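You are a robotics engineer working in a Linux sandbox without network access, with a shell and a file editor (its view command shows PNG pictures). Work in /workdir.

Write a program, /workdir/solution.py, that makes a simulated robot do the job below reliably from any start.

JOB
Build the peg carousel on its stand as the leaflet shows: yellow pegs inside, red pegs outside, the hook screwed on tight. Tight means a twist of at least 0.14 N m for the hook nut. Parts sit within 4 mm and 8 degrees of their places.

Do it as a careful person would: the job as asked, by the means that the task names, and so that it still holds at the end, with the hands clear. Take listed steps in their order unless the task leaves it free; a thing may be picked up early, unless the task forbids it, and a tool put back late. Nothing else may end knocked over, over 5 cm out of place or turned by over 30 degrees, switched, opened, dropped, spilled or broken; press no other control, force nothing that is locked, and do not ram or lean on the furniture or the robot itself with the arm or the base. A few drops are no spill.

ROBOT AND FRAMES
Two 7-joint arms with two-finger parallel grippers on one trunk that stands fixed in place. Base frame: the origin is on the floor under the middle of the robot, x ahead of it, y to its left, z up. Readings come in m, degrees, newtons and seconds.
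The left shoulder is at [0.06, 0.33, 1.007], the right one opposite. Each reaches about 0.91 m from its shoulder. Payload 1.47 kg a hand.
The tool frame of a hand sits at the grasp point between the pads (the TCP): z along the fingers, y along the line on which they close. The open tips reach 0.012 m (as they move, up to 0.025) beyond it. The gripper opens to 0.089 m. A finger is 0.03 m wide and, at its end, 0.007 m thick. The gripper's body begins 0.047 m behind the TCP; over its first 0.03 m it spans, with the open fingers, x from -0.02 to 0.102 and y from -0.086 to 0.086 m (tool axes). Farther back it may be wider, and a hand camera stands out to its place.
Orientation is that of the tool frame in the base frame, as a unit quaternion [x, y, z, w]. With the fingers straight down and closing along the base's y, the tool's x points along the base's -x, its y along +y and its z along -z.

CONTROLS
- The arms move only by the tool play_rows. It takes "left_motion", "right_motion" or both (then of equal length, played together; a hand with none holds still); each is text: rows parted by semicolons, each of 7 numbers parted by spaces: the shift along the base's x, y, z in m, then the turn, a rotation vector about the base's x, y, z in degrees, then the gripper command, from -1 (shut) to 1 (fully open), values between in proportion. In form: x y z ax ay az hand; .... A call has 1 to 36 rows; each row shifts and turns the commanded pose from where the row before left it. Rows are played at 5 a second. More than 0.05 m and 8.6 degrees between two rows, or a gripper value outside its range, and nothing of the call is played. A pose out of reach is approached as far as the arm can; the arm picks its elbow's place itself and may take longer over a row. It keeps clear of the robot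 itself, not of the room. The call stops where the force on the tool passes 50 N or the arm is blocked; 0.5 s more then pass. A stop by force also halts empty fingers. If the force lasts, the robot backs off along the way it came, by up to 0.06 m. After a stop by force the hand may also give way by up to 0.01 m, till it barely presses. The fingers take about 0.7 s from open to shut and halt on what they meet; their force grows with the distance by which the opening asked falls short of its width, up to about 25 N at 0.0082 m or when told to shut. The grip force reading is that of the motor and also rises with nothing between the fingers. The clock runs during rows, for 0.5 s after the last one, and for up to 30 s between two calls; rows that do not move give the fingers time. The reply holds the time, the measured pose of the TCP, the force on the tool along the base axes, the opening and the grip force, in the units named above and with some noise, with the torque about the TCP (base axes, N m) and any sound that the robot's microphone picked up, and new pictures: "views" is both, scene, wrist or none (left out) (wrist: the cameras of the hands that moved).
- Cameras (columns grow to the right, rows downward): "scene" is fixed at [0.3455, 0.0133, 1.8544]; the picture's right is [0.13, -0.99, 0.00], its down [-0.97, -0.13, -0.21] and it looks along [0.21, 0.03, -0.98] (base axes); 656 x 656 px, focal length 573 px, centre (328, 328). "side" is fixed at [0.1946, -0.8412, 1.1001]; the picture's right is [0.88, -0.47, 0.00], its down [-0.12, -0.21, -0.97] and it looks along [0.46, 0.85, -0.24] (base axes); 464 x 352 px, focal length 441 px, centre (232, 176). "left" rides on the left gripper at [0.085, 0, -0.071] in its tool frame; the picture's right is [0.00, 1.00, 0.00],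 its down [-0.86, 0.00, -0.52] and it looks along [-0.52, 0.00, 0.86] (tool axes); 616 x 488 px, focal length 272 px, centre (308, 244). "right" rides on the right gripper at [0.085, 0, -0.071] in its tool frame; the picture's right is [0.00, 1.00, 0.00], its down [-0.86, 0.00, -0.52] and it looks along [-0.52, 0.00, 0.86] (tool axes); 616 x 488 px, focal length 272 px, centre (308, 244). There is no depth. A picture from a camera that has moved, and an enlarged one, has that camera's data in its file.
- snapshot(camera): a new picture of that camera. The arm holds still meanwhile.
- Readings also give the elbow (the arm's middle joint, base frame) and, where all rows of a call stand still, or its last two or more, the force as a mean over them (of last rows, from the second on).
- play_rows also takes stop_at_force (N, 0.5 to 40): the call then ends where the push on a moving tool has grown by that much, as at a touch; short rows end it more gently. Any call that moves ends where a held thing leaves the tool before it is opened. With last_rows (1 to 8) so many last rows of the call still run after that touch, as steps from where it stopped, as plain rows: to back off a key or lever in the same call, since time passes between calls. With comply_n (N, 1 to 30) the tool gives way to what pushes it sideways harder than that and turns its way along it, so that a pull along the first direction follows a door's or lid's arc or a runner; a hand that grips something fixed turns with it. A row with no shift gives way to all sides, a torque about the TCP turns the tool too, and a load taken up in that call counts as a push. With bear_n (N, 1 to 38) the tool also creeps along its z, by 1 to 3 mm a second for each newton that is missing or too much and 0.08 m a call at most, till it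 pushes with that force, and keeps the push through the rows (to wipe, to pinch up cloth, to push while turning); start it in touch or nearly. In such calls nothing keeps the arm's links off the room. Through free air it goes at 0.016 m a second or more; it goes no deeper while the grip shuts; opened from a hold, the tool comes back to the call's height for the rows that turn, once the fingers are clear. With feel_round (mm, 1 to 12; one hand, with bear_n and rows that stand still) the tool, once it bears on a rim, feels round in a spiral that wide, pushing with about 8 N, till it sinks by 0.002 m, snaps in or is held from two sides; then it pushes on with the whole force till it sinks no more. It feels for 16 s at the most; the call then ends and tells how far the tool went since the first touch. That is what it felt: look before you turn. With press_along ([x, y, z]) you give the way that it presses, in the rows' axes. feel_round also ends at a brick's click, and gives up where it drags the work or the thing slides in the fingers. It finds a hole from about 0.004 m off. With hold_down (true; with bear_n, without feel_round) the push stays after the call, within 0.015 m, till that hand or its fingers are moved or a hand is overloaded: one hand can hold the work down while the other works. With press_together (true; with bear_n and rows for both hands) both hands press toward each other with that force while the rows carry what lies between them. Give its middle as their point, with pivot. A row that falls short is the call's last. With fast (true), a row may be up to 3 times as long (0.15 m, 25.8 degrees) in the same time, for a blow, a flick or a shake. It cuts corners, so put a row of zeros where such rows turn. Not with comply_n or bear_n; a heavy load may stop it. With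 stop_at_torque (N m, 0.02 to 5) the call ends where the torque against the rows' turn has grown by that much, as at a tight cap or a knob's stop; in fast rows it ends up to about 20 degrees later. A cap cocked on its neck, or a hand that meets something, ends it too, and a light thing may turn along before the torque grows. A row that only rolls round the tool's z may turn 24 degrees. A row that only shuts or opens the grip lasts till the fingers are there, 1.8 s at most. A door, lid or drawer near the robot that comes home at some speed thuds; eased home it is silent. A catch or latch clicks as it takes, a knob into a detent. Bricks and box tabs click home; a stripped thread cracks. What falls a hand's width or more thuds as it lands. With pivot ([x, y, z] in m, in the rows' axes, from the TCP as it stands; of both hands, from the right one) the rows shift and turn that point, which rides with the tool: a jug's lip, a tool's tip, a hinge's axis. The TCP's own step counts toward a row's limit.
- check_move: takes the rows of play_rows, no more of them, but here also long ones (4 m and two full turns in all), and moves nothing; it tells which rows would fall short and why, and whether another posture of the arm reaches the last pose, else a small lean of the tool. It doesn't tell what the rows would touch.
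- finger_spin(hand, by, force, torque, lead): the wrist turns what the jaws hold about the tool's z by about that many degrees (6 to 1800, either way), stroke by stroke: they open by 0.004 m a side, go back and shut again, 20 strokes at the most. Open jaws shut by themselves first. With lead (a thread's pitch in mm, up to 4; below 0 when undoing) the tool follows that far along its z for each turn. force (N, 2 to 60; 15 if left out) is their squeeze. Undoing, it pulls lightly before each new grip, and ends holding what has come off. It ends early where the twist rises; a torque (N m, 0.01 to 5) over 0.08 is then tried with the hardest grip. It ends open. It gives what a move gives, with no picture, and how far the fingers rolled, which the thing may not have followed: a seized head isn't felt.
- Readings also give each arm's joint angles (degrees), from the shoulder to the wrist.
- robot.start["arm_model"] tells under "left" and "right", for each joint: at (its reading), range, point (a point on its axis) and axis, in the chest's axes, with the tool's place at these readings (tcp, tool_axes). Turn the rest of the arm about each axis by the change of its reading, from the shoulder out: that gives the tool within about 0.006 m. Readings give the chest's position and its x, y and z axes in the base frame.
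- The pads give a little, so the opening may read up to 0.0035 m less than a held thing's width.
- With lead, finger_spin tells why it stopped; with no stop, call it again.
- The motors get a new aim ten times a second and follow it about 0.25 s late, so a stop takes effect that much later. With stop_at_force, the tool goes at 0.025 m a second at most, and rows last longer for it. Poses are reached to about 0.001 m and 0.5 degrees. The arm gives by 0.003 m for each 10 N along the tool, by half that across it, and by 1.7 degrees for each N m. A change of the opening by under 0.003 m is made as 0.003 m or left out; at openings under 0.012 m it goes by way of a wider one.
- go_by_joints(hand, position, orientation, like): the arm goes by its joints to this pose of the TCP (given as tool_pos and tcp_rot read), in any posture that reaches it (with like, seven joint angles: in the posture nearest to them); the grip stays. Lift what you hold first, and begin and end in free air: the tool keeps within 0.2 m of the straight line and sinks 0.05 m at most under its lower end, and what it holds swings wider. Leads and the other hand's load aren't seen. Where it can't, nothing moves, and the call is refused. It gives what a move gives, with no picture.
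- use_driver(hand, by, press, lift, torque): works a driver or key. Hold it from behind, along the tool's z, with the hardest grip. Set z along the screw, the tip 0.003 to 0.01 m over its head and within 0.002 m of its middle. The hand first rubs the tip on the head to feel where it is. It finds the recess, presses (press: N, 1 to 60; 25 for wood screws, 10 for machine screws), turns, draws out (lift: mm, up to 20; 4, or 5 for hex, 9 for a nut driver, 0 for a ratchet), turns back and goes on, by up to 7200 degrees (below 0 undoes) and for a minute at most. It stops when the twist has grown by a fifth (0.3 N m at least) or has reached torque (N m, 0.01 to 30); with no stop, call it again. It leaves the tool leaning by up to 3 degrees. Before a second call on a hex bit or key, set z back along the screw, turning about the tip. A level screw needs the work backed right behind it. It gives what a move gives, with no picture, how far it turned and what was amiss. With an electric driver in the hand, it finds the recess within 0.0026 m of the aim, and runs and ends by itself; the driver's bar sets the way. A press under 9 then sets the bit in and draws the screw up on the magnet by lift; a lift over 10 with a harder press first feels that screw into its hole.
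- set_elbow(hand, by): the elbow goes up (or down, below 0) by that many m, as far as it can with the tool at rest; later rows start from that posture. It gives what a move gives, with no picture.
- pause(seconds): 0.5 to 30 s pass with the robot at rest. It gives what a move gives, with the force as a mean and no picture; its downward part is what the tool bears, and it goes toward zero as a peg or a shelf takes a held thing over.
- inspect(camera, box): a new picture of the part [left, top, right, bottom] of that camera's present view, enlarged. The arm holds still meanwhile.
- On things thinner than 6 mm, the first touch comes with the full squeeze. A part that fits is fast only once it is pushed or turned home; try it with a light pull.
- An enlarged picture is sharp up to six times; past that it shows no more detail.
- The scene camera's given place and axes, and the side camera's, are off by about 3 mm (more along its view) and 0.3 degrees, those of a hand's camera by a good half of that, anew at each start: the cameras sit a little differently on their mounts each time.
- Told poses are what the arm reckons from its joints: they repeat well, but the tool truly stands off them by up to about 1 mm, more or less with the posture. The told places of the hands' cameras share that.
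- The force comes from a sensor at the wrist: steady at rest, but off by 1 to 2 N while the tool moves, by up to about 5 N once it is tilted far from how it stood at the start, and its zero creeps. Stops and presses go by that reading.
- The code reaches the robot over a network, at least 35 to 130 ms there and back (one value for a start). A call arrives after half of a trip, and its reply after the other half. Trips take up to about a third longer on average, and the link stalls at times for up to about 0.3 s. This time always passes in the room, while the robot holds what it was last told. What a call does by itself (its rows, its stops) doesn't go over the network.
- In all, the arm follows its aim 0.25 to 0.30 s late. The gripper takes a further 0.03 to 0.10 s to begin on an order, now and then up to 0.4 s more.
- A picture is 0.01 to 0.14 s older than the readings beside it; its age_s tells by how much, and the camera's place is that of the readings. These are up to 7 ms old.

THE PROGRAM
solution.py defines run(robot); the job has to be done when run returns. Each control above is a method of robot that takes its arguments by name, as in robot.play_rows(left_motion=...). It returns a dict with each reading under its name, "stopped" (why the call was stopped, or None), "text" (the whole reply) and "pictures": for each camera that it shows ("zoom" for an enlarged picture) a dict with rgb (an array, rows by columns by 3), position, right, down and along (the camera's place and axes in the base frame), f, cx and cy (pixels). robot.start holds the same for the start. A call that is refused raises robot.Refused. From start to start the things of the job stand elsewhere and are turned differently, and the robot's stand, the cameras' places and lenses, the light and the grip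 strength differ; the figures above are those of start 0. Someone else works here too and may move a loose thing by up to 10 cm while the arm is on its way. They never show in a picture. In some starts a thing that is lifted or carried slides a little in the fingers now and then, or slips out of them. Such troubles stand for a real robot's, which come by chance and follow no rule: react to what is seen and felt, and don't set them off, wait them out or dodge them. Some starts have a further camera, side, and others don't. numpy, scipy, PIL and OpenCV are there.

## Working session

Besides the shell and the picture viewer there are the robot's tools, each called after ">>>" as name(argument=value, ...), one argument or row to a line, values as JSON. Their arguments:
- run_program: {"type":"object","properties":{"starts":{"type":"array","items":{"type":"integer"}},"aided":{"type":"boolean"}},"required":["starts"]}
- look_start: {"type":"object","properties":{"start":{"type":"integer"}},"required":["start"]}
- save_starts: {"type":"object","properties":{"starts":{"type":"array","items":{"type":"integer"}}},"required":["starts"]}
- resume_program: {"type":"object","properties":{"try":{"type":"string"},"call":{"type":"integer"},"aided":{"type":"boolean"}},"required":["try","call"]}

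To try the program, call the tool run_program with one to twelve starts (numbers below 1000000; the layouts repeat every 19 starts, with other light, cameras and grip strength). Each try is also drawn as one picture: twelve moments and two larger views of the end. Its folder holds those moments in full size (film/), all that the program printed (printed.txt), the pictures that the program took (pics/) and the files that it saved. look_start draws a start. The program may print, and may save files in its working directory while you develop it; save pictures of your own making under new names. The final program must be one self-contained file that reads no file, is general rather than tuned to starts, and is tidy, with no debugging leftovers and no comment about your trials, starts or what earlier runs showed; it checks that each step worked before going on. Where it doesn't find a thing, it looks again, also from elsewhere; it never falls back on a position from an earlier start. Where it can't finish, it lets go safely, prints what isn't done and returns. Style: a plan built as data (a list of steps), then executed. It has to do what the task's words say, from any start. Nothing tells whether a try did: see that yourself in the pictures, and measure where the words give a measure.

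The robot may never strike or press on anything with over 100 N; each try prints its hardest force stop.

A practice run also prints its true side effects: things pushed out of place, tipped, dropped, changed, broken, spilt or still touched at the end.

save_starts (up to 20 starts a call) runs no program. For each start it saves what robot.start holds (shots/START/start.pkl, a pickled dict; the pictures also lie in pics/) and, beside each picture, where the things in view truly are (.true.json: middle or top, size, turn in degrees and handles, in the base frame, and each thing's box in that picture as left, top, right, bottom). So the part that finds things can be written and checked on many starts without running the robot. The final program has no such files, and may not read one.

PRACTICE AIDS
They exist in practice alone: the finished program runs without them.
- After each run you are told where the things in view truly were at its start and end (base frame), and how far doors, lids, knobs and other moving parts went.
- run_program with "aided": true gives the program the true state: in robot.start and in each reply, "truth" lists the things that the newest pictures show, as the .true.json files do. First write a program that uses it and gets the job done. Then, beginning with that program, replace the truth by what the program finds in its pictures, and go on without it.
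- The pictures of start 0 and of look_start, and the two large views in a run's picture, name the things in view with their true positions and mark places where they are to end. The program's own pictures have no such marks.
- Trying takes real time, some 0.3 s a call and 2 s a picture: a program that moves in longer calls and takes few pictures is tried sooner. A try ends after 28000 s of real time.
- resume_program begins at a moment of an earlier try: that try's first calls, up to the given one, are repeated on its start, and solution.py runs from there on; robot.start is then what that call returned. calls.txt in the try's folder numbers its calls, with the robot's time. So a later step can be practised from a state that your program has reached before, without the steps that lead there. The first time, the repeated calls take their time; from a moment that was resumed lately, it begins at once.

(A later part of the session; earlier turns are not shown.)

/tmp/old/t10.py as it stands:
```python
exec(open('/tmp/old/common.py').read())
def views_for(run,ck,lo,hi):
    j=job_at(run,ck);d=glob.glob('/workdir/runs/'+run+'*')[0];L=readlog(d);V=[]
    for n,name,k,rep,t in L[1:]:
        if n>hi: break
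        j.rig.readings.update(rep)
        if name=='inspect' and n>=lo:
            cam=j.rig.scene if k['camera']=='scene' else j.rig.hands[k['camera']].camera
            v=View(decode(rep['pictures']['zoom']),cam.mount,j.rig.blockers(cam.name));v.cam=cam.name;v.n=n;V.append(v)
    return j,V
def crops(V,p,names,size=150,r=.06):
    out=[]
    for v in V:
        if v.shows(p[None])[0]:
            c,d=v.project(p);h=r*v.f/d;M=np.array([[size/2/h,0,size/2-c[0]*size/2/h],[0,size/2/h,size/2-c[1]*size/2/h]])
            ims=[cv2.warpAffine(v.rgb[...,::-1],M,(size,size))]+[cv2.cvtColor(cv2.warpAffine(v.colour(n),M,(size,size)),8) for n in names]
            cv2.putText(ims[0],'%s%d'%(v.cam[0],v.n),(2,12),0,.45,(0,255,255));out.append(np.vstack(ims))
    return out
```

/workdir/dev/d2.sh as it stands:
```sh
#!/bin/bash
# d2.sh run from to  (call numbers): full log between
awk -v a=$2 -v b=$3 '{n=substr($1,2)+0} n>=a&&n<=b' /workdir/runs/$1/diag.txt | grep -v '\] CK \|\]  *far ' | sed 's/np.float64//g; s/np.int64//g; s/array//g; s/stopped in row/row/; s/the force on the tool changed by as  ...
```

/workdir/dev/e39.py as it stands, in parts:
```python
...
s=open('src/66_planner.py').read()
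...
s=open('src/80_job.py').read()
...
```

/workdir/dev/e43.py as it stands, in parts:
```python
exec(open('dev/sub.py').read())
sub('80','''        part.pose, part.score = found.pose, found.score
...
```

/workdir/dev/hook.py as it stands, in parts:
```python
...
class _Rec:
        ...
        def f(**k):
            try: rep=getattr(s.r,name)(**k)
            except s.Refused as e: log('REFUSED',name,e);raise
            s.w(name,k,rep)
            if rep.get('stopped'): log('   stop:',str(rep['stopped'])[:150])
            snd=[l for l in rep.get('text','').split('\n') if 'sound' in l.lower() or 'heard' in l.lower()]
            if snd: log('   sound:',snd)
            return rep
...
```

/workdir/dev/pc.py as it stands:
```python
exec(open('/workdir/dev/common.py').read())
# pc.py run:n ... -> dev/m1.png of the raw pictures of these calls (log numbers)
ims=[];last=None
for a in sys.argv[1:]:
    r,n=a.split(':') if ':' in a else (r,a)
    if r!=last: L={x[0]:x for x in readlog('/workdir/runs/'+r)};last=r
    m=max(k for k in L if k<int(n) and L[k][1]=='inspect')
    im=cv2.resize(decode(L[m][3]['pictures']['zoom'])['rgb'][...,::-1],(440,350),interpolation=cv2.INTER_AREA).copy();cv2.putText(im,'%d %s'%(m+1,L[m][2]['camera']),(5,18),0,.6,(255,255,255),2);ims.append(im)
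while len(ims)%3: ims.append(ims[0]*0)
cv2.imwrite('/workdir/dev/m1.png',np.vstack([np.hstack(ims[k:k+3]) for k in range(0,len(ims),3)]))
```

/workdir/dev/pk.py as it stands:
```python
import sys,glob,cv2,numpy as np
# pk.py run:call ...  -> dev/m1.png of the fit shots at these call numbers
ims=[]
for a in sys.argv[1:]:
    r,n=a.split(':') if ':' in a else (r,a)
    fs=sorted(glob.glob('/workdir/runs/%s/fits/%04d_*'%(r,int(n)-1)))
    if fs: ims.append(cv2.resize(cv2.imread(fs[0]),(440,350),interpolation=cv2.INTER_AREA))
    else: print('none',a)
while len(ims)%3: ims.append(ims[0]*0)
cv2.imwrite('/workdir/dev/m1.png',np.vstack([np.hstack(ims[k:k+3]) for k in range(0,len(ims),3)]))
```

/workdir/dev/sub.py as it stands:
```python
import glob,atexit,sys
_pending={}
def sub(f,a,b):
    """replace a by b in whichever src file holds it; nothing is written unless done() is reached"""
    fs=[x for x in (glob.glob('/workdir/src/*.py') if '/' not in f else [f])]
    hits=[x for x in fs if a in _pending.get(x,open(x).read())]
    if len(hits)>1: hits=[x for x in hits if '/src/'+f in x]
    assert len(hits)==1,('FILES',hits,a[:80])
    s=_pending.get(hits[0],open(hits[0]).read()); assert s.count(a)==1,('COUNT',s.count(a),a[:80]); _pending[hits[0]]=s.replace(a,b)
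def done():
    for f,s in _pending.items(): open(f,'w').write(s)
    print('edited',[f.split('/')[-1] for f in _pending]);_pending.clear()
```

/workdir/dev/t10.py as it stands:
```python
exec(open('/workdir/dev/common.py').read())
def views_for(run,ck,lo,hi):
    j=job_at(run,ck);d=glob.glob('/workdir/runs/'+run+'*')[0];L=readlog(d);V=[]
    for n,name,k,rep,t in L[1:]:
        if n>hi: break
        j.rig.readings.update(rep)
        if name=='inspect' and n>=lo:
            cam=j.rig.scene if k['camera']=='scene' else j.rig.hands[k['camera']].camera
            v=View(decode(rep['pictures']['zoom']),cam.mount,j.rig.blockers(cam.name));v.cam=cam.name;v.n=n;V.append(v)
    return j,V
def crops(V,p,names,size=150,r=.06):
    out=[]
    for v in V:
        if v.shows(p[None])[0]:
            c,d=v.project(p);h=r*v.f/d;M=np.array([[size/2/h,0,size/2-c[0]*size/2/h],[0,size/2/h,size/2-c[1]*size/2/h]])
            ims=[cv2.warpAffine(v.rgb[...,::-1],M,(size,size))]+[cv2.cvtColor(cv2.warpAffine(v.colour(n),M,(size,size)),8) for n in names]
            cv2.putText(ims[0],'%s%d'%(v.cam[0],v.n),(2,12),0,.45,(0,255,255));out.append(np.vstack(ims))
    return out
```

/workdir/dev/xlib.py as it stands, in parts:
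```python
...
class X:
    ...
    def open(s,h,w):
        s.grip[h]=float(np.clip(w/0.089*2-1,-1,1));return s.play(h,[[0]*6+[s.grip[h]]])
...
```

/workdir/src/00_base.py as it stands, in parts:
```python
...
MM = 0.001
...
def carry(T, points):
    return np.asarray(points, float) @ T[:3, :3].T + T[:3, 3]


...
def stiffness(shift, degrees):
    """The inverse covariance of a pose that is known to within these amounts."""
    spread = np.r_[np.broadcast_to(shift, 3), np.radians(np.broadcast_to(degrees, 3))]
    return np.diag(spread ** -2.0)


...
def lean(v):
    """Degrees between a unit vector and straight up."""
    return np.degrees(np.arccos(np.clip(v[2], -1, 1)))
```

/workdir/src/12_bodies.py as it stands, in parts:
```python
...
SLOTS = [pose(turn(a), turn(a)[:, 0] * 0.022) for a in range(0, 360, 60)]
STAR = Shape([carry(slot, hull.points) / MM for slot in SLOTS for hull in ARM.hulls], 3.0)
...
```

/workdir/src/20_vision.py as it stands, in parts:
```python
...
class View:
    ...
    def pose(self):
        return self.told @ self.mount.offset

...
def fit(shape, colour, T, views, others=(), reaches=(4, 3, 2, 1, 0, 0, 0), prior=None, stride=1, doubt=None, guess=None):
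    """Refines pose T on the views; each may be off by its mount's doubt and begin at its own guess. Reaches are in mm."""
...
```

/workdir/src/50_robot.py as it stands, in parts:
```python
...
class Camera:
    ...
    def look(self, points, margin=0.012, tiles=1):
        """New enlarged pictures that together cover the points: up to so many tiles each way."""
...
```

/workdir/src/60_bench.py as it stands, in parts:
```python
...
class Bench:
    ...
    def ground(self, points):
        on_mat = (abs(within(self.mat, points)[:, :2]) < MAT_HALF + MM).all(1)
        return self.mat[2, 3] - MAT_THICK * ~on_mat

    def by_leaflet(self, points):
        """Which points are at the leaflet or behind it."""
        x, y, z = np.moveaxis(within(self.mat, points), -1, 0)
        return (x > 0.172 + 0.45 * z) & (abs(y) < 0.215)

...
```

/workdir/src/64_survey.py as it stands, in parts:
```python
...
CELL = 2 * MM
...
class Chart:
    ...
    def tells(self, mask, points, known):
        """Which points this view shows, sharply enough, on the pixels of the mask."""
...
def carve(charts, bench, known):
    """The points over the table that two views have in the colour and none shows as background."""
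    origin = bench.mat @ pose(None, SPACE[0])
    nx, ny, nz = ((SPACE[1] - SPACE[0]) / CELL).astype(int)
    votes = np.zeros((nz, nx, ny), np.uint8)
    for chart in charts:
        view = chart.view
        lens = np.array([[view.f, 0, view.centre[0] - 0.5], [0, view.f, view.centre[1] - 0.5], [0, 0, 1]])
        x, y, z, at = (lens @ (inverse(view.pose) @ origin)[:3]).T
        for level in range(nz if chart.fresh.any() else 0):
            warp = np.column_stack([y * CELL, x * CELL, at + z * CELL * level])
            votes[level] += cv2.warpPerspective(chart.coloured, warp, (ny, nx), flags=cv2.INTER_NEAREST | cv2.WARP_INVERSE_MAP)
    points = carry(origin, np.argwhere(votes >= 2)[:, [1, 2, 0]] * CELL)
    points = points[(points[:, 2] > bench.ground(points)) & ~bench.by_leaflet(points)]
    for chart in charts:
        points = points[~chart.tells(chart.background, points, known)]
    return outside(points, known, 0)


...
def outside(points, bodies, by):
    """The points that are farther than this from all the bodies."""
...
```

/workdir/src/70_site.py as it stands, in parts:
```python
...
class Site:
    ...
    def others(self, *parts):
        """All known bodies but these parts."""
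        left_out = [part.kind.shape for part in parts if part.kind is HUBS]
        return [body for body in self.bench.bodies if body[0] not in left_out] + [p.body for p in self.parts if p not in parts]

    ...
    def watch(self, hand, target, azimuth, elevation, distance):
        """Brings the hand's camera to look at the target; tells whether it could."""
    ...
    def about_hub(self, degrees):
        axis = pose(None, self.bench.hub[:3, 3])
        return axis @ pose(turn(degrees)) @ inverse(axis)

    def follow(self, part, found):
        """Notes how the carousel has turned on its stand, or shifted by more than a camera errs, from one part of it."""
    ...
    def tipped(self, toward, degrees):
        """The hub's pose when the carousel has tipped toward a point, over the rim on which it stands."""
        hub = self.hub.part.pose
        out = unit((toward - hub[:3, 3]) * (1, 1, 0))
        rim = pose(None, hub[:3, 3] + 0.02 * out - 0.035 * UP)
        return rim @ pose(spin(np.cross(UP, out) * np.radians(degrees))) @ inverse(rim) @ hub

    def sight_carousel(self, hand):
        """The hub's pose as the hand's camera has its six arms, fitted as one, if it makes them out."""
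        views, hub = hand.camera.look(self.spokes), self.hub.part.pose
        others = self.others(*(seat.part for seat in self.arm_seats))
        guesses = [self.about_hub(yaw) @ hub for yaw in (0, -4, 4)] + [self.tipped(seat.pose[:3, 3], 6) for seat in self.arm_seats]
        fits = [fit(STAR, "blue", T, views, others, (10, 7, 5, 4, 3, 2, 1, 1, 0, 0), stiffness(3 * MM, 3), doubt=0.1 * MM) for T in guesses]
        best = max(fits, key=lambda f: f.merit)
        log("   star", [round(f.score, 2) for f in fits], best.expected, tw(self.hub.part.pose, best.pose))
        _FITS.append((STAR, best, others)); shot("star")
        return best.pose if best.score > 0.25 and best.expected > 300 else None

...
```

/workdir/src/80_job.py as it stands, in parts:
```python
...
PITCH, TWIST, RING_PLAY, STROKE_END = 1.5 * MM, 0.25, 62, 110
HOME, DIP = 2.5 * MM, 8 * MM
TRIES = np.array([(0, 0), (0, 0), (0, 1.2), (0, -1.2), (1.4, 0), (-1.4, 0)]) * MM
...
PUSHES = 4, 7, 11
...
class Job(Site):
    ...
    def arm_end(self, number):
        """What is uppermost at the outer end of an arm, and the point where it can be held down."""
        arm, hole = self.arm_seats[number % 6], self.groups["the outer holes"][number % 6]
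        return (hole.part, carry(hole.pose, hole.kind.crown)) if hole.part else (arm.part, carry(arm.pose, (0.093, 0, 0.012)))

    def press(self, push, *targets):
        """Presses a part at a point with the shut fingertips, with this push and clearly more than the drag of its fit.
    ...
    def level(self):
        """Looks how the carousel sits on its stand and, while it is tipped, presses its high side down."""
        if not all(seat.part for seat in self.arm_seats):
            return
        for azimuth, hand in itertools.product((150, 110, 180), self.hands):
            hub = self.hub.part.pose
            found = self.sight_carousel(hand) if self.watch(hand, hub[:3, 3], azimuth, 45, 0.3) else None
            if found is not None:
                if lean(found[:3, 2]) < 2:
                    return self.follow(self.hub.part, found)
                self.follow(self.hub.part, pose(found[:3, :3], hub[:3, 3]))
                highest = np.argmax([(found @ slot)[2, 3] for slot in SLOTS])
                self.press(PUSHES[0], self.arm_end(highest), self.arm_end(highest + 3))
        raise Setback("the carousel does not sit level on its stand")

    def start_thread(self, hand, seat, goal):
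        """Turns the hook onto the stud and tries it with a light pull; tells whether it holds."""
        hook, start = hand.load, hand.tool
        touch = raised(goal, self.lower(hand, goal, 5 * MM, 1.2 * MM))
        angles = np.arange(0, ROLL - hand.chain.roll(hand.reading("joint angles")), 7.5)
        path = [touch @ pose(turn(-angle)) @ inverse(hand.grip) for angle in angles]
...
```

```bash
cd /workdir && cat > dev/e44.py <<'E'
exec(open('dev/sub.py').read())
sub('64','''    points = carry(origin, np.argwhere(votes >= 2)[:, [1, 2, 0]] * CELL)
    points = points[(points[:, 2] > bench.ground(points)) & ~bench.by_leaflet(points)]
    for chart in charts:
        points = points[~chart.tells(chart.background, points, known)]
    return outside(points, known, 0)
''','''    cells, solid = np.flatnonzero(votes >= 2).astype(np.int32), []
    for batch in np.array_split(cells, 1 + len(cells) // 100000):
        points = carry(origin, np.column_stack(np.unravel_index(batch, votes.shape))[:, [1, 2, 0]] * CELL)
        points = points[(points[:, 2] > bench.ground(points)) & ~bench.by_leaflet(points)]
        for chart in charts:
            points = points[~chart.tells(chart.background, points, known)]
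        solid.append(outside(points, known, 0))
    return np.vstack(solid)
''')
done()
E
python dev/e44.py; time python dev/t19.py; for s in 100 105 106 107 109; do echo == $s; for n in $(grep SETBACK runs/040_start$s/diag.txt | sed 's/^\[\([0-9]*\) .*/\1/'); do dev/d2.sh 040_start$s $((n-12)) $((n)) 190 | grep -v "level\|bench" | tail -n 5; echo ..; done; done
```

```text
edited ['64_survey.py']
loaded (86, 86)
views 45 (656, 656, 3) uint8 (488, 616, 3) (230, 230)
carve (264, 264) (272, 301)
guesses (274, 301) (299, 335)
carve (315, 335) (369, 369)
unexplained (369, 369) (398, 398)
guesses (398, 398) (398, 482)
guesses (328, 482) (328, 515)
searched (361, 515)
plan (363, 515)
plan hook (366, 515)
plan pegs (368, 515)
== 100
448 refit yellow peg 0.91 50 [-0.5 -0.1 0.1 0. -0. 0.2]
451 seized 16.0 [0. 0.4 0.5] 28.3
454 SETBACK in measure_load : the yellow peg cannot be made out in the fingers
454 SETBACK in line_up : the yellow peg cannot be looked at from aside
454 put away
..
448 refit yellow peg 0.91 50 [-0.5 -0.1 0.1 0. -0. 0.2]
451 seized 16.0 [0. 0.4 0.5] 28.3
454 SETBACK in measure_load : the yellow peg cannot be made out in the fingers
454 SETBACK in line_up : the yellow peg cannot be looked at from aside
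454 put away
..
454 SETBACK in line_up : the yellow peg cannot be looked at from aside
454 put away
455 stop: row 25 (right hand): the held thing left the tool; the commanded pose is now the measured one
455 sound: ['heard: thud']
455 SETBACK in go : the yellow peg slipped out of the fingers
..
858 press -5.0 [-3.6, -2.1] [1.6 3.1 4.5]
862 star [0.68, 0.64, 0.61, 0.59, 0.65, 0.67, 0.68, 0.67, 0.65] 562 [ 0.6 -0.9 1.3 -1.3 -1.9 -0.3]
867 press -5.0 [-3.8, -1.4] [1.1 2.7 4.4]
..
== 105
183 check arm [0.96, 0.96, 0.57, 0.32] 266 beside 0.4 proud 0.9 askew 2.0
184 TRUE ('tilt 0.0 z -1.0 n4', 'gap', [])
184 plan ('arm', ([0.574, 0.214, 0.772]), ([-0., 0., -0.]), 'l [12, 0, 6] ax1 f1 p0 op8 lean0 c4.3', '->', -150, 'l [12, 0, 6] ax1 f1 p0 op13 lean0 c2.5', []) 1.3s
186 refit arm 0.89 291 [-0.1 -0.5 -0.1 -0.1 -0.2 -0. ]
186 SETBACK in pick : the fingers have no room at the arm
..
== 106
222 check arm [0.9, 0.88, 0.53, 0.17] 266 beside 0.4 proud 1.0 askew 2.1
223 TRUE ('tilt 0.0 z -1.0 n4', 'gap', [])
223 plan ('arm', ([0.525, 0.264, 0.771]), ([ 0., -0., 0.]), 'l [12, 0, 6] ax1 f1 p0 op8 lean0 c4.2', '->', 89, 'l [12, 0, 6] ax1 f1 p0 op13 lean0 c2.5', []) 1.5s
225 refit arm 0.92 289 [ 0.4 -0.1 -0.2 -0.3 -0.2 -0.1]
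225 SETBACK in pick : the fingers have no room at the arm
..
== 107
89 lowered, left -0.5 [-0.7 -0.6 2.2] [-0.05 -0.07 0. ]
92 refit red peg 0.94 72 [-0.1 -0. 0.2 0.1 -0.1 -0.1]
92 park hook [ 0.464 -0.045 0.777]
94 refit hook 0.00 80 [0. 0. 0. 0. 0. 0.]
94 SETBACK in recognise : the hook is not where it was
..
== 109
181 lowered, left 0.3 [-0.7 0.3 0.6] [ 0.07 -0.03 -0.01]
184 refit hook 0.54 164 [ 4.1 -0.7 -1. -0.6 -2.5 -1.1]
184 plan ('arm', ([0.62 , 0.221, 0.768]), ([-101., 10., -1.]), 'l [12, 0, 6] ax1 f1 p0 op4 lean10 c2.8', '->', 89, 'l [12, 0, 6] ax1 f1 p0 op12 lean0 c1.8', []) 2.6s
186 refit arm 0.94 285 [-0.1 0.3 0.4 0.3 -0. 0.1]
186 SETBACK in pick : the fingers have no room at the arm
..
246 plan ('arm', ([0.624, 0.396, 0.771]), ([-0., -0., -0.]), 'l [54, 0, 6] ax1 f-1 p15 op14 lean15 c1.3', '->', -30, 'l [54, 0, 6] ax1 f-1 p15 op14 lean15 c7.4', []) 2.0s
248 refit arm 0.95 253 [0. 0.3 0.5 0.4 0. 0. ]
251 seized 18.9 [-0.5 -0.7 -0.1] 21.8
253 stop: row 7 (left hand): the held thing left the tool; the commanded pose is now the measured one
253 SETBACK in go : the arm slipped out of the fingers
..
real	1m24.919s
user	1m55.385s
sys	0m1.385s
```

```bash
cd /workdir && dev/d2.sh 040_start100 846 897 190; python dev/pc.py 040_start100:448 454; grep -h " star " runs/04*/diag.txt runs/039*/diag.txt | sed 's/.*\] \([0-9]*\) \[/\1 /; s/\]//' | awk '{printf "%s:%.1f ", $1, sqrt($5*$5+$6*$6)}'
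```

```text
849 press -5.0 [-3.1, -2.4] [1.3 2.5 4.7]
853 star [0.68, 0.65, 0.66, 0.6, 0.67, 0.66, 0.67, 0.67, 0.67] 565 [ 0.7 -1. 0.7 -1.2 -2.1 0. ]
858 press -5.0 [-3.6, -2.1] [1.6 3.1 4.5]
862 star [0.68, 0.64, 0.61, 0.59, 0.65, 0.67, 0.68, 0.67, 0.65] 562 [ 0.6 -0.9 1.3 -1.3 -1.9 -0.3]
867 press -5.0 [-3.8, -1.4] [1.1 2.7 4.4]
868 SETBACK in level : the carousel does not sit level on its stand
871 level
873 star [0.66, 0.61, 0.65, 0.66, 0.67, 0.65, 0.66, 0.66, 0.64] 561 [ 0.1 -0.9 1. -0.8 -2.2 0.3]
878 press -5.0 [-3.5, -2.2] [0.9 3.1 4.4]
882 star [0.63, 0.64, 0.5, 0.56, 0.64, 0.63, 0.62, 0.61, 0.63] 571 [-0.1 -0.6 2. -1.6 -1.7 -1. ]
887 press -5.0 [-3.2, -1.7] [1.8 3.4 4.9]
891 star [0.6, 0.6, 0.6, 0.59, 0.58, 0.51, 0.6, 0.6, 0.55] 531 [ 0.4 1.7 2.2 1.8 -0.8 1.1]
891 bench [0.6797 0.0401 0.8175] [30. 0. 0.] [-0.02 0.0001 -0.069 ]
891 tighten
891 level
893 star [0.6, 0.58, 0.6, 0.6, 0.6, 0.58, 0.59, 0.6, 0.6] 561 [ 0.2 0.1 1.4 0.8 -1.7 0.6]
893 level
895 star [0.63, 0.61, 0.62, 0.61, 0.63, 0.59, 0.62, 0.65, 0.63] 538 [-0. 0.2 1.5 0.8 -1.6 -0.1]
895 look_over
767:0.5 759:0.5 756:0.5 651:2.5 727:5.3 637:1.8 531:2.5 567:2.9 503:2.6 554:2.5 565:2.4 562:2.3 561:2.3 571:2.3 531:2.0 561:1.9 538:1.8 739:0.4 642:0.5 556:0.5 769:0.4 575:0.5 784:0.3 555:0.3 785:0.1 573:2.1 555:0.9 783:0.3 547:0.2 784:0.2 541:0.6 765:0.3 540:0.8 784:0.3 761:0.1 656:0.5 549:0.4 748:0.1 747:0.2 641:0.9 580:0.9 548:0.6 750:0.8 629:1.1 581:0.9 773:0.6 574:1.4 758:0.3 544:0.9 982:11.6 876:0.4 787:0.7 837:0.4 837:0.4 839:0.2 835:0.4 845:0.4 769:0.4 568:0.6 766:0.8 535:0.2 760:0.4 585:1.0 779:0.3 563:0.9 753:0.2 565:0.7 
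```

View /workdir/dev/m1.png

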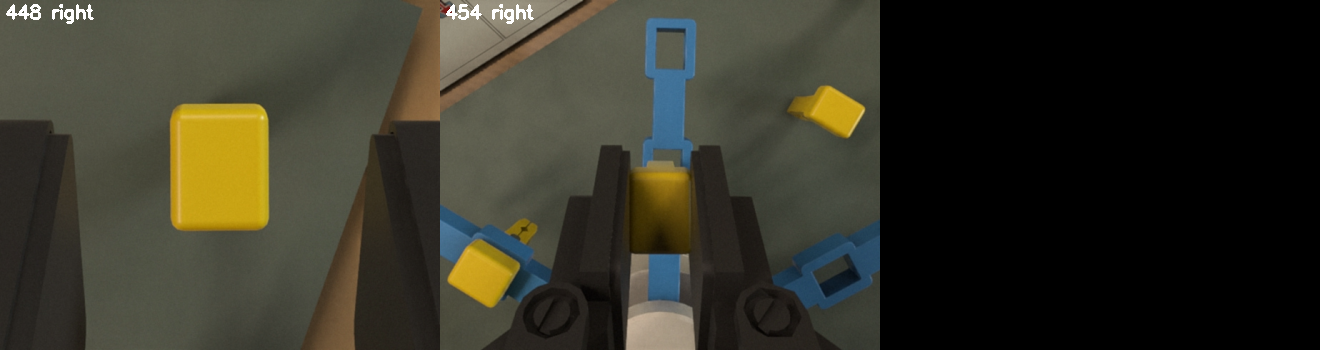

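```bash
cd /workdir && grep -n " star \|TRUE\| level" runs/040_start100/diag.txt | cut -c1-150 | sed 's/np.float64//g' | awk '/star|level/{print; if(p) print "   prev", p; p=""} /TRUE/{p=$0}' | head -40; ls runs/040_start100/fits | grep star | tr '\n' ' '
```

```text
1:[3 7] level
188:[375 677] level
   prev 130:[263 440]    TRUE ('tilt 0.0 z -1.3 n6', 'gap', [])
189:[377 682]    star [0.86, 0.86, 0.14, 0.86, 0.75, 0.79, 0.86, 0.87, 0.86] 767 [-0.4  0.2  1.3  0.5  0.1 -3.9]
190:[377 682] CK 376 level
241:[457 837] level
   prev 229:[445 801]    TRUE ('tilt 0.0 z 0.0 n6', 'gap', [-0.5])
242:[459 842]    star [0.8, 0.8, 0.8, 0.8, 0.8, 0.8, 0.79, 0.8, 0.8] 759 [-0.7  0.1  1.2  0.5  0.  -0.2]
243:[459 842] CK 458 level
248:[459 842] level
249:[461 845]    star [0.82, 0.81, 0.81, 0.8, 0.81, 0.82, 0.82, 0.81, 0.81] 756 [-0.5  0.2  1.5  0.5  0.   0. ]
250:[461 845] CK 460 level
356:[641 1153] level
   prev 350:[630 1128]    TRUE True ('tilt 0.0 z 0.0 n6', 'gap', [-0.5, -0.5, -0.5, 17.5, -0.5, -0.5])
357:[644 1162]    star [0.49, 0.47, 0.43, 0.48, 0.5, 0.42, 0.41, 0.47, 0.47] 651 [ 0.4 -2.1  0.1  1.8 -1.8  1.5]
359:[654 1194]    star [0.46, 0.47, 0.39, 0.36, 0.34, 0.48, 0.48, 0.51, 0.45] 727 [ 1.3 -1.7  0.9 -2.7 -4.6 -2.1]
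361:[663 1225]    star [0.5, 0.47, 0.45, 0.44, 0.3, 0.46, 0.56, 0.55, 0.39] 637 [-0.2 -0.4  1.   1.8 -0.2 -0.2]
362:[663 1225] CK 662 level
462:[813 1501] level
   prev 460:[813 1501]    TRUE ('tilt 0.0 z 0.0 n6', 'gap', [-0.5, -0.5, -0.5, -0.5, -0.5, -0.5, -0.5, -0.5, -0.5, -0.5])
463:[816 1512]    star [0.54, 0.54, 0.56, 0.53, 0.53, 0.53, 0.55, 0.54, 0.51] 531 [ 0.6 -0.1  1.2  0.8 -2.4  0.5]
465:[825 1543]    star [0.49, 0.55, 0.41, 0.54, 0.5, 0.54, 0.49, 0.53, 0.52] 567 [-0.  -1.   1.6 -2.3 -1.7 -2.3]
467:[834 1576]    star [0.52, 0.51, 0.52, 0.51, 0.35, 0.49, 0.51, 0.51, 0.52] 503 [ 0.3 -2.9 -1.2  2.2 -1.3  1.2]
469:[844 1607]    star [0.53, 0.55, 0.49, 0.52, 0.55, 0.55, 0.45, 0.47, 0.52] 554 [-0.9 -2.2  3.6 -2.2  1.1 -1.1]
471:[853 1637]    star [0.68, 0.65, 0.66, 0.6, 0.67, 0.66, 0.67, 0.67, 0.67] 565 [ 0.7 -1.   0.7 -1.2 -2.1  0. ]
473:[862 1668]    star [0.68, 0.64, 0.61, 0.59, 0.65, 0.67, 0.68, 0.67, 0.65] 562 [ 0.6 -0.9  1.3 -1.3 -1.9 -0.3]
475:[868 1690] SETBACK in level : the carousel does not sit level on its stand
476:[871 1700] level
477:[873 1707]    star [0.66, 0.61, 0.65, 0.66, 0.67, 0.65, 0.66, 0.66, 0.64] 561 [ 0.1 -0.9  1.  -0.8 -2.2  0.3]
479:[882 1736]    star [0.63, 0.64, 0.5, 0.56, 0.64, 0.63, 0.62, 0.61, 0.63] 571 [-0.1 -0.6  2.  -1.6 -1.7 -1. ]
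481:[891 1769]    star [0.6, 0.6, 0.6, 0.59, 0.58, 0.51, 0.6, 0.6, 0.55] 531 [ 0.4  1.7  2.2  1.8 -0.8  1.1]
482:[891 1769] CK 890 level
487:[891 1769] level
488:[893 1773]    star [0.6, 0.58, 0.6, 0.6, 0.6, 0.58, 0.59, 0.6, 0.6] 561 [ 0.2  0.1  1.4  0.8 -1.7  0.6]
489:[893 1773] CK 892 level
490:[893 1773] level
491:[895 1776]    star [0.63, 0.61, 0.62, 0.61, 0.63, 0.59, 0.62, 0.65, 0.63] 538 [-0.   0.2  1.5  0.8 -1.6 -0.1]
492:[895 1776] CK 894 level
0376_star_46.jpg 0458_star_58.jpg 0460_star_59.jpg 0643_star_88.jpg 0653_star_89.jpg 0662_star_90.jpg 0815_star_117.jpg 0824_star_118.jpg 0833_star_119.jpg 0843_star_120.jpg 0852_star_121.jpg 0861_star_122.jpg 0872_star_123.jpg 0881_star_124.jpg 0890_star_125.jpg 0892_star_126.jpg 0894_star_127.jpg 
```

```bash
cd /workdir && python dev/pk.py 040_start100:644 654 816 834 853 895; dev/d2.sh 040_start100 628 668 200; grep -c . runs/040_start100/diag.txt; grep "check" runs/040_start100/diag.txt | sed 's/.*check //' | sed 's/\[.*\]//' | tail -n 24 | cut -c1-70 | paste - -
```

```text
628 lowered, left 19.1 [ 0.2 0.2 -0.1] [ 0.05 -0.01 0.02]
629 unlike [ 8. 13.7 23.9 25.3 25.7] 1230
630 TRUE True ('tilt 0.0 z 0.0 n6', 'gap', [-0.5, -0.5, -0.5, 17.5, -0.5, -0.5])
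633 host [0.85] 153 [ 0.4 -0.4 0.8 -0.1 0.1 -0.8]
633 check red peg [0.78, 0.88, 0.88, 0.89] 50 beside 0.6 proud 17.0 askew 0.9
639 press -7.0 [-4.8, -2.3] [3.1 3.9 5. 6.8]
641 host [0.91] 108 [-0.1 0.4 1. -0.2 -0.1 0.4]
641 check red peg [0.57, 0.29, 0.15, 0.0] 9 beside 0.2 proud -0.8 askew 0.8
641 level
644 star [0.49, 0.47, 0.43, 0.48, 0.5, 0.42, 0.41, 0.47, 0.47] 651 [ 0.4 -2.1 0.1 1.8 -1.8 1.5]
649 press -5.0 [-2.8, -1.2] [0.8 4. 6.2]
654 star [0.46, 0.47, 0.39, 0.36, 0.34, 0.48, 0.48, 0.51, 0.45] 727 [ 1.3 -1.7 0.9 -2.7 -4.6 -2.1]
659 press -5.0 [-1.5, -1.2] [1.4 4. 7.3]
663 star [0.5, 0.47, 0.45, 0.44, 0.3, 0.46, 0.56, 0.55, 0.39] 637 [-0.2 -0.4 1. 1.8 -0.2 -0.2]
667 host [0.17, 0.8] 147 [-0.4 1.7 0.6 0.8 -0.3 2.9]
667 check red peg [0.94, 0.92, 0.92, 0.41] 83 beside 0.1 proud -0.1 askew 1.2
668 TRUE ('tilt 0.0 z -0.0 n6', 'gap', [-0.5, -0.5, -0.5, -0.5, -0.5, -0.5])
668 plan ('red peg', ([ 0.507, -0.196, 0.799]), ([140., -0., 0.]), 'l [0, 0, 6] ax1 f1 p15 op14 lean15 c0.5', '->', 88, 'l [0, 0, 6] ax1 f1 p15 op14 lean15 c0.3', []) 2.1s
513
yellow peg  59 beside 0.2 proud 0.4 askew 0.9	yellow peg  56 beside 0.2 proud 7.3 askew 2.7
yellow peg  90 beside 0.4 proud 0.7 askew 3.3	yellow peg  50 beside 0.2 proud 2.2 askew 1.8
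yellow peg  95 beside 0.2 proud 0.2 askew 2.3	yellow peg  50 beside 0.3 proud 4.8 askew 2.2
yellow peg  79 beside 0.5 proud 0.9 askew 4.4	yellow peg  56 beside 0.5 proud 2.2 askew 0.8
yellow peg  85 beside 0.5 proud 1.1 askew 0.9	yellow peg  57 beside 0.1 proud 3.1 askew 1.8
yellow peg  78 beside 0.3 proud 0.8 askew 2.4	red peg  50 beside 0.6 proud 17.0 askew 0.9
red peg  9 beside 0.2 proud -0.8 askew 0.8	red peg  83 beside 0.1 proud -0.1 askew 1.2
red peg  56 beside 0.5 proud 15.3 askew 0.9	red peg  65 beside 0.1 proud 0.6 askew 0.7
red peg  82 beside 0.6 proud 14.4 askew 0.5	red peg  65 beside 0.1 proud 0.3 askew 1.1
red peg  52 beside 0.8 proud 16.0 askew 0.7	red peg  99 beside 0.3 proud -0.1 askew 1.4
red peg  91 beside 0.2 proud 15.8 askew 1.8	red peg  78 beside 0.2 proud 0.4 askew 2.0
red peg  56 beside 0.4 proud 12.9 askew 1.0	red peg  65 beside 0.0 proud 0.5 askew 1.6
```

View /workdir/dev/m1.png

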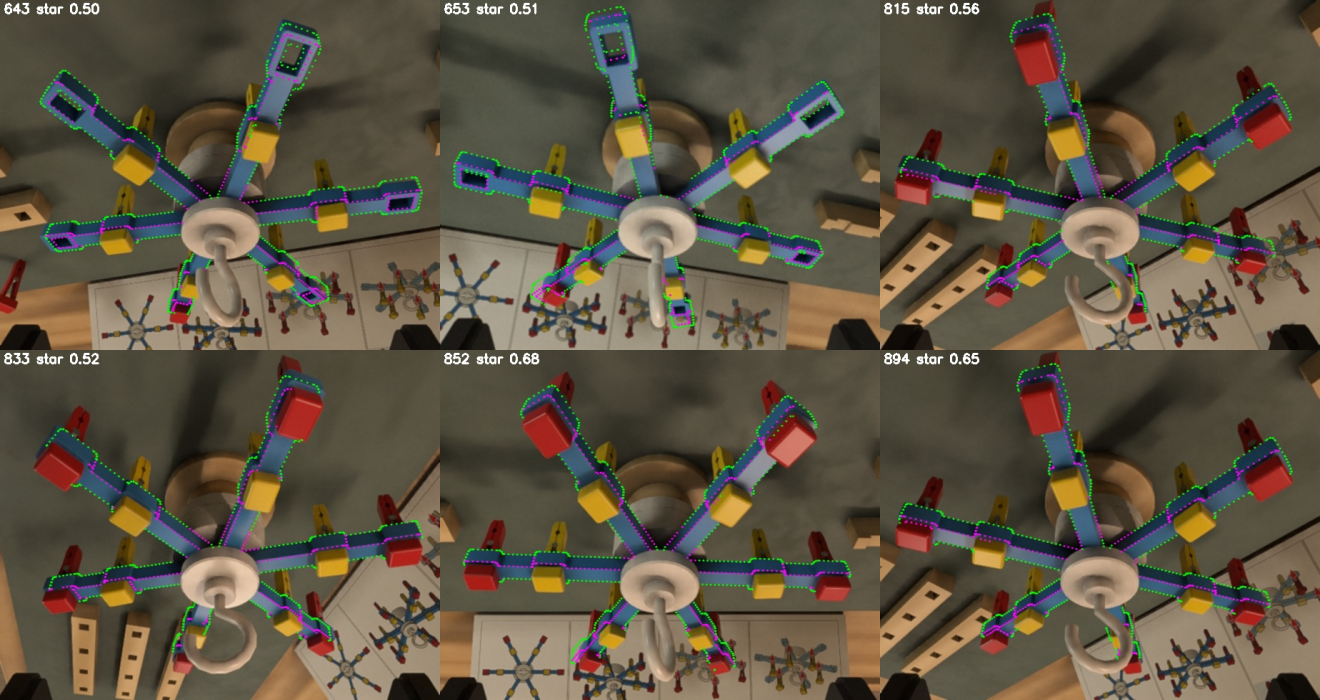

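```bash
cd /workdir && cat > dev/t20.py <<'E'
exec(open('/workdir/dev/t10.py').read())
def star(j,views,doubt):
    hub=j.hub.part.pose;others=j.others(*(s.part for s in j.arm_seats))
    guesses=[j.about_hub(y)@hub for y in (0,-4,4)]+[j.tipped(s.pose[:3,3],6) for s in j.arm_seats]
    b=max((fit(STAR,'blue',T,views,others,(10,7,5,4,3,2,1,1,0,0),stiffness(3*MM,3),doubt=doubt) for T in guesses),key=lambda f:f.merit)
    return '%.1f(%.2f)'%(lean(b.pose[:3,2]),b.score)
for ck,ns in ((662,(643,653,662)),(812,(815,824,833,843,852,861,872,881,890,892,894))):
    j,V=views_for('040_start100',ck,ns[0],ns[-1]);V=[v for v in V if v.n in ns]
    for a,b in zip(V,V[1:]): print(a.n,b.n,a.cam,b.cam,star(j,[a],.1*MM),star(j,[a,b],.1*MM),star(j,[a,b],.4*MM))
j,V=views_for('039_start22',284,289,298);print([(v.n,v.cam) for v in V]);j.groups['the stud'][0].part=None
print(star(j,V[-1:],.1*MM),star(j,V[-2:],.1*MM),star(j,V[-3:],.1*MM))
E
python dev/t20.py
```

```text
643 653 left right 2.0(0.48) 0.4(0.44) 0.6(0.45)
653 662 right left 1.1(0.49) 0.5(0.46) 0.6(0.48)
815 824 left right 2.4(0.55) 1.7(0.47) 1.7(0.48)
824 833 right left 2.8(0.57) 1.5(0.42) 1.6(0.42)
833 843 left right 2.5(0.51) 1.1(0.41) 1.0(0.40)
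843 852 right left 2.6(0.55) 2.4(0.48) 2.1(0.51)
852 861 left right 2.4(0.67) 2.3(0.62) 2.5(0.65)
861 872 right left 2.4(0.68) 2.3(0.61) 2.1(0.63)
872 881 left right 2.2(0.65) 1.7(0.53) 1.9(0.57)
881 890 right left 2.3(0.61) 1.1(0.50) 1.0(0.50)
890 892 left left 2.0(0.57) 1.9(0.55) 2.0(0.56)
892 894 left left 1.9(0.63) 1.9(0.64) 1.9(0.65)
[(290, 'left'), (292, 'left'), (295, 'right'), (298, 'left')]
11.5(0.59) 12.5(0.32) 12.4(0.32)
```

```bash
cd /workdir && cat > dev/e45.py <<'E'
exec(open('dev/sub.py').read())
sub('80','''        """Looks how the carousel sits on its stand and, while it is tipped, presses its high side down."""
        if not all(seat.part for seat in self.arm_seats):
            return
        for azimuth, hand in itertools.product((150, 110, 180), self.hands):
            hub = self.hub.part.pose
            found = self.sight_carousel(hand) if self.watch(hand, hub[:3, 3], azimuth, 45, 0.3) else None
            if found is not None:
                if lean(found[:3, 2]) < 2:
                    return self.follow(self.hub.part, found)
                self.follow(self.hub.part, pose(found[:3, :3], hub[:3, 3]))
                highest = np.argmax([(found @ slot)[2, 3] for slot in SLOTS])
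                self.press(PUSHES[0], self.arm_end(highest), self.arm_end(highest + 3))
''','''        """Looks how the carousel sits on its stand and, while it is tipped, presses its high side down.

        The play of the arms in their slots can pass for a slight tilt, so two views have to agree.
        """
        if not all(seat.part for seat in self.arm_seats):
            return
        views = []
        for azimuth, hand in itertools.product((150, 110, 180), self.hands):
            hub = self.hub.part.pose
            views += hand.camera.look(self.spokes) if self.watch(hand, hub[:3, 3], azimuth, 45, 0.3) else []
            found = self.sight_carousel(views)
            if found is not None and lean(found[:3, 2]) < LEVEL:
                return self.follow(self.hub.part, found)
            if found is not None and len(views) > 1:
                self.follow(self.hub.part, pose(found[:3, :3], hub[:3, 3]))
                highest = np.argmax([(found @ slot)[2, 3] for slot in SLOTS])
                self.press(PUSHES[0], self.arm_end(highest), self.arm_end(highest + 3))
                views = []
''')
sub('80','HOME, DIP = 2.5 * MM, 8 * MM','HOME, DIP, LEVEL = 2.5 * MM, 8 * MM, 3.5')
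sub('70','''    def sight_carousel(self, hand):
        """The hub's pose as the hand's camera has its six arms, fitted as one, if it makes them out."""
        views, hub = hand.camera.look(self.spokes), self.hub.part.pose
        others = self.others(*(seat.part for seat in self.arm_seats))
''','''    def sight_carousel(self, views):
        """The hub's pose as the views have its six arms, fitted as one, if they show them."""
        hub, others = self.hub.part.pose, self.others(*(seat.part for seat in self.arm_seats))
''')
done()
E
python dev/e45.py; cat src/00_base.py src/12_bodies.py src/40_clutter.py src/60_bench.py; python -m pyflakes --version
```

```text
edited ['80_job.py', '70_site.py']
"""Builds the peg carousel: six arms into the hub, the hook nut onto its stud, then the pegs.

Every part is found by fitting its shape to the pictures, picked with a grip that also suits its
place (passed from hand to hand where it lies the wrong way round), measured again in the fingers,
set in by touch and looked at afterwards. Lengths are in metres, the parts' drawings in millimetres.
"""
import itertools
from contextlib import suppress
from dataclasses import dataclass, field
from functools import cached_property, lru_cache

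import cv2
import numpy as np
from scipy import ndimage
from scipy.spatial import ConvexHull, cKDTree
from scipy.spatial.transform import Rotation

MM = 0.001
UP = np.array([0.0, 0.0, 1.0])
HANDS = ("left", "right")
OTHER = {"left": "right", "right": "left"}


class Setback(Exception):
    """A step did not work; it can be tried again after a new look."""


# ---------------------------------------------------------------- poses (4 x 4 matrices)

def unit(v):
    return np.asarray(v, float) / np.linalg.norm(v)


def dot(a, b):
    return np.einsum("...i,...i", a, b)


def units(v):
    return v / np.maximum(np.linalg.norm(v, axis=-1, keepdims=True), 1e-9)


def pose(rotation=None, position=(0, 0, 0)):
    T = np.eye(4)
    T[:3, 3] = position
    if rotation is not None:
        T[:3, :3] = rotation
    return T


def inverse(T):
    return pose(T[:3, :3].T, -T[:3, :3].T @ T[:3, 3])


def carry(T, points):
    return np.asarray(points, float) @ T[:3, :3].T + T[:3, 3]


def within(T, points):
    """The points as the frame T has them."""
    return (np.asarray(points, float) - T[:3, 3]) @ T[:3, :3]


def spin(vector):
    """The rotation matrix of a rotation vector in radians."""
    return cv2.Rodrigues(np.asarray(vector, float))[0]


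def turn(yaw=0.0, pitch=0.0, roll=0.0):
    """Turns about z, then the new y, then the new x, in degrees."""
    a, b, c = np.radians([yaw, pitch, roll])
    return spin([0, 0, a]) @ spin([0, b, 0]) @ spin([c, 0, 0])


def turn_between(A, B):
    """The rotation vector, in base axes, that takes orientation A to B."""
    return Rotation.from_matrix(B[:3, :3] @ A[:3, :3].T).as_rotvec()


def degrees_between(A, B):
    return np.degrees(np.linalg.norm(turn_between(A, B)))


def shifted(T, by):
    return pose(T[:3, :3], T[:3, 3] + by)


def raised(T, by):
    return shifted(T, UP * by)


def nudged(T, twist):
    """T shifted and turned about its own origin, both in base axes."""
    return pose(spin(twist[3:]) @ T[:3, :3], T[:3, 3] + twist[:3])


def twist_between(A, B):
    return np.r_[B[:3, 3] - A[:3, 3], turn_between(A, B)]


def blend(A, B, share):
    return nudged(A, share * twist_between(A, B))


def cross_matrix(v):
    return np.array([[0, -v[2], v[1]], [v[2], 0, -v[0]], [-v[1], v[0], 0]])


def twist_map(frame, point):
    """Takes a twist of a frame, in its own axes, to the twist in base axes of a point riding on it."""
    R = frame[:3, :3]
    return np.block([[R, -cross_matrix(point - frame[:3, 3]) @ R], [np.zeros((3, 3)), R]])


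def stiffness(shift, degrees):
    """The inverse covariance of a pose that is known to within these amounts."""
    spread = np.r_[np.broadcast_to(shift, 3), np.radians(np.broadcast_to(degrees, 3))]
    return np.diag(spread ** -2.0)


def heading(v):
    return np.degrees(np.arctan2(v[1], v[0]))


def lean(v):
    """Degrees between a unit vector and straight up."""
    return np.degrees(np.arccos(np.clip(v[2], -1, 1)))


def finger_tip(opening):
    """How far the fingertips reach beyond the TCP at this opening, both in mm."""
    return np.sqrt(57.7 ** 2 - (opening / 2 - 8) ** 2) - 32.7


@lru_cache(None)
def gripper_shape(opening, whole=True):
    """The gripper in its tool frame at an opening in whole mm; if not whole, only what its camera sees."""
    out = min(50, 86 - opening / 2)
    linkage = [(x, y, z) for x in (-8, 8) for y, z in ((4, -45), (17, -45), (30, -60), (out, -72), (out, -105), (4, -105))]
    finger = [box((-15, 15), (0, 7), (-38, 0)), box((-8, 8), (1, 13), (-45, -12)), box((-14, 14), (0, 17), (-51, -37)),
              np.array(linkage, float)]
    pieces = [(piece + (0, opening / 2, finger_tip(opening))) * (1, side, 1) for piece in finger for side in (1, -1)]
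    pieces.append(np.vstack([box((-20, 29), (-50, 50), [-45]), box((-37, 37), (-50, 50), [-150])]))
    if whole:
        pieces += [box((-57, -30), (-18, 18), (-124, -79)), box((72, 112), (-22, 22), (-104, -60)),
                   np.vstack([box((75, 95), (-12, 12), [-85]), box([30], (-12, 12), (-135, -105))]),
                   lathe([(44, -150), (56, -290)], 8)]
    return Shape(pieces, 4.0)


def pads_shape():
    """The ends of the wide open fingers, as the hand's camera sees them."""
    shape = Shape([box((-14, 16), (44.45 * side, 51 * side), (-26, 10)) for side in (1, -1)], 1.0)
    shape.edges = tuple(column[shape.edges[0][:, 2] > -0.01] for column in shape.edges)
    return shape


def racks_shape(rails=(10.5, 291.5, 29.5, 128.0, 6.1, 25.5), blocks=(-28.0, -268.0, 58.2, 95.3, 13.0, 19.5)):
    """The two rails for the arms and the three blocks for the pegs, from the middle of the mat's top."""
    return Shape([box((x + k * apart - half, x + k * apart + half), (y - long, y + long), (0, high))
                  for (x, y, apart, long, half, high), ks in ((rails, (-1, 1)), (blocks, (-1, 0, 1))) for k in ks], 2.5)


def hub_face(points):
    """Which points, in the hub's frame, are on its top face and not in a slot."""
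    angle = (np.arctan2(points[:, 1], points[:, 0]) + np.pi / 6) % (np.pi / 3) - np.pi / 6
    out, beside = np.hypot(points[:, 0], points[:, 1]) / MM * (np.cos(angle), abs(np.sin(angle)))
    return (np.hypot(out, beside) < 34) & ((abs(out - 22) > 6.4) | (beside > 4.9))


ARM, PEG, HOOK, HUB, RACKS, PADS = arm_shape(), peg_shape(), hook_shape(), hub_shape(), racks_shape(), pads_shape()
HUB_FACE = hub_face, (0.045, 0.045)
BARE_MAT = lambda points: (MAT.distance(points - UP * MM) < 0) & (RACKS.distance(points + UP * MM) > 0), (0.19, 0.47)
SLOTS = [pose(turn(a), turn(a)[:, 0] * 0.022) for a in range(0, 360, 60)]
STAR = Shape([carry(slot, hull.points) / MM for slot in SLOTS for hull in ARM.hulls], 3.0)
MAT_HALF, MAT_THICK, HUB_HEIGHT = np.array([0.165, 0.440]), 0.009, 0.069
MAT = Shape([box((-165, 165), (-440, 440), (-9, 0))], 3.0)
MAT.cloud = MAT.edges[0]
LEAFLET = Shape([[(x, y, z) for x, z in ((175, -9), (323, 248), (327, -9)) for y in (-212, 212)]], 7.0)
TABLE = box((-207, 375), (-510, 510), [-9]) * MM


# ---------------------------------------------------------------- keeping clear

class Clutter:
    """Bodies to keep clear of, as (shape, pose), and the ground as a function of points."""

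    def __init__(self, bodies, ground):
        self.bodies, self.ground = list(bodies), ground
        points = np.vstack([carry(T, shape.cloud) for shape, T in bodies] or [np.zeros((0, 3))])
        self.points = points[np.argsort(points[:, 2])].astype(np.float32)
        self.heights = self.points[:, 2].copy()

    def plus(self, *bodies):
        return Clutter(self.bodies + list(bodies), self.ground)

    def headroom(self, shape, T):
        """How far the shape at pose T is above the ground."""
        corners = carry(T, shape.corners)
        return (corners[:, 2] - self.ground(corners)).min()

    def spacing(self, shape, T, most):
        """The least distance between the shape at pose T and the bodies, told up to the given amount."""
        corners = carry(T, shape.corners)
        low, high = corners.min(0) - max(most, 0), corners.max(0) + max(most, 0)
        near = self.points[slice(*np.searchsorted(self.heights, np.float32([low[2], high[2]])))]
        near = near[(near[:, 0] > low[0]) & (near[:, 0] < high[0]) & (near[:, 1] > low[1]) & (near[:, 1] < high[1])]
        return min(most, shape.distance(within(T, near)).min()) if len(near) else most

    def hidden(self, eye, points):
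        """Which points the bodies hide from the eye."""
        return np.min([shape.first_hit(within(T, eye), within(T, points)) for shape, T in self.bodies], axis=0) < 1

    def gap(self, shape, T, most=0.02):
        return self.spacing(shape, T, min(most, self.headroom(shape, T)))


def sweep(A, B, turns=0, step=0.02, degrees=4.0):
    """Tool poses on the straight way from A to B, rolling by so many extra turns about the tool's z."""
    across = np.cross(A[:3, 2], B[:3, 2])
    swing = units(across) * np.arctan2(np.linalg.norm(across), A[:3, 2] @ B[:3, 2])
    rest = (spin(swing) @ A[:3, :3]).T @ B[:3, :3]
    roll = heading(rest[:, 0]) + 360 * turns
    shift = B[:3, 3] - A[:3, 3]
    count = 1 + int(max(np.linalg.norm(shift) / step, np.hypot(roll, np.degrees(np.linalg.norm(swing))) / degrees))
    return [pose(spin(swing * s) @ A[:3, :3] @ turn(roll * s), A[:3, 3] + shift * s) for s in np.arange(1, count + 1) / count]


def eased(path):
    """Rows along a finely sampled path: two samples a row, but slower at both ends."""
    last = len(path) - 1
    count = int(np.ceil(last / 2)) + 2
    speeds = np.minimum(1, np.minimum(np.arange(count) + 0.7, np.arange(count)[::-1] + 0.35) / 2)
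    places = np.cumsum(speeds) / speeds.sum() * last
    while np.diff(places, prepend=0).max() > 2.1:
        speeds = np.insert(speeds, len(speeds) // 2, speeds.max())
        places = np.cumsum(speeds) / speeds.sum() * last
    index = np.minimum(places.astype(int), last - 1)
    return [blend(path[k], path[k + 1], at - k) for k, at in zip(index, places)]


# ---------------------------------------------------------------- the work place

SURE = 0.6


def way(azimuth, elevation):
    return turn(azimuth, -elevation)[:, 0]


def side_of(name):
    return 1 if name == "left" else -1


class Bench:
    """What stands fixed: the hub on its stand, and the mat with the racks on it and the leaflet behind it."""

    def __init__(self, hub, mat):
        self.hub, self.mat = hub, mat
        self.bodies = [(HUB, hub), (RACKS, mat), (MAT, mat), (LEAFLET, mat)]

    def grid(self, xs, ys, zs=(0,)):
        """Points given in mm from the middle of the mat's top."""
        return carry(self.mat, box(xs, ys, zs) * MM)

    def ground(self, points):
        on_mat = (abs(within(self.mat, points)[:, :2]) < MAT_HALF + MM).all(1)
        return self.mat[2, 3] - MAT_THICK * ~on_mat

    def by_leaflet(self, points):
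        """Which points are at the leaflet or behind it."""
        x, y, z = np.moveaxis(within(self.mat, points), -1, 0)
        return (x > 0.172 + 0.45 * z) & (abs(y) < 0.215)

    def over_table(self, points):
        x, y, _ = np.moveaxis(within(self.mat, points), -1, 0)
        return (x > TABLE[0, 0]) & (x < TABLE[-1, 0]) & (abs(y) < TABLE[-1, 1])

    def clutter(self, bodies=(), lift=0.0):
        """The bench with further bodies on it; with a lift, also the layer in which loose parts may stand."""
        return Clutter(self.bodies + list(bodies), lambda points: self.ground(points) + lift)


def pad_mark(view):
    """Where the open finger pads are, and where a hand camera's view has them."""
    tool, blockers, view.blockers = view.told @ inverse(HAND_CAMERA), view.blockers, ()
    seen = fit(PADS, "black", tool, [view], reaches=(5, 4, 3, 2, 2, 1, 0, 0), prior=stiffness(0.01, 0.05), doubt=1e-5)
    view.blockers = blockers
    return view, tool[:3, 3], seen.pose[:3, 3]


def measured_bench(rough, hub_views, mat_views, pad_views):
    """The bench as all the views have it, once the cameras' mounts are made to agree on it."""
    level, hub, mat = stiffness(0.03, (0.03, 0.03, 10)), rough.hub, rough.mat

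    def own_guess(view):
        return spot(HUB_FACE, "light", view, hub[:3, 3], (0.025, 0.025), heading(hub[:, 0]) + np.arange(-4, 5, 2), MM)[0]

    hub_fit = fit(HUB, "light", hub, hub_views, (), (3, 2, 1, 0, 0), level, doubt=8 * MM, guess=own_guess)
    hub_fit.sightings = [s for s in hub_fit.sightings if s.matched > SURE * s.expected]
    if len({s.view.mount for s in hub_fit.sightings}) < 3:
        raise Setback("the cameras do not agree on the hub")
    calibrate([hub_fit], map(pad_mark, pad_views))
    for reaches, doubt in (((14, 10, 7, 5, 3, 2, 1, 0, 0), 4 * MM), ((2, 1, 0, 0), None)):
        hub_fit = fit(HUB, "light", hub_fit.pose, [s.view for s in hub_fit.sightings], (), (2, 1, 0, 0), level, doubt=doubt)
        mat = pose(mat[:3, :3], (*mat[:2, 3], hub_fit.pose[2, 3] - HUB_HEIGHT))
        mat_fit = fit(MAT, "mat", mat, mat_views, (), reaches, level, stride=2, doubt=doubt)
        mat_fit.sightings = [s for s in mat_fit.sightings if s.matched > 0.4 * s.expected]
        calibrate([hub_fit, mat_fit], map(pad_mark, pad_views))
        hub, mat = hub_fit.pose, mat_fit.pose
    if min(hub_fit.score, mat_fit.score) < SURE:
        raise Setback("the hub and the mat do not look as they should")
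    return Bench(pose(turn(heading(hub[:, 0])), hub[:3, 3]), pose(turn(heading(mat[:, 0])), (*mat[:2, 3], hub[2, 3] - HUB_HEIGHT)))
python3.13: No module named pyflakes
```

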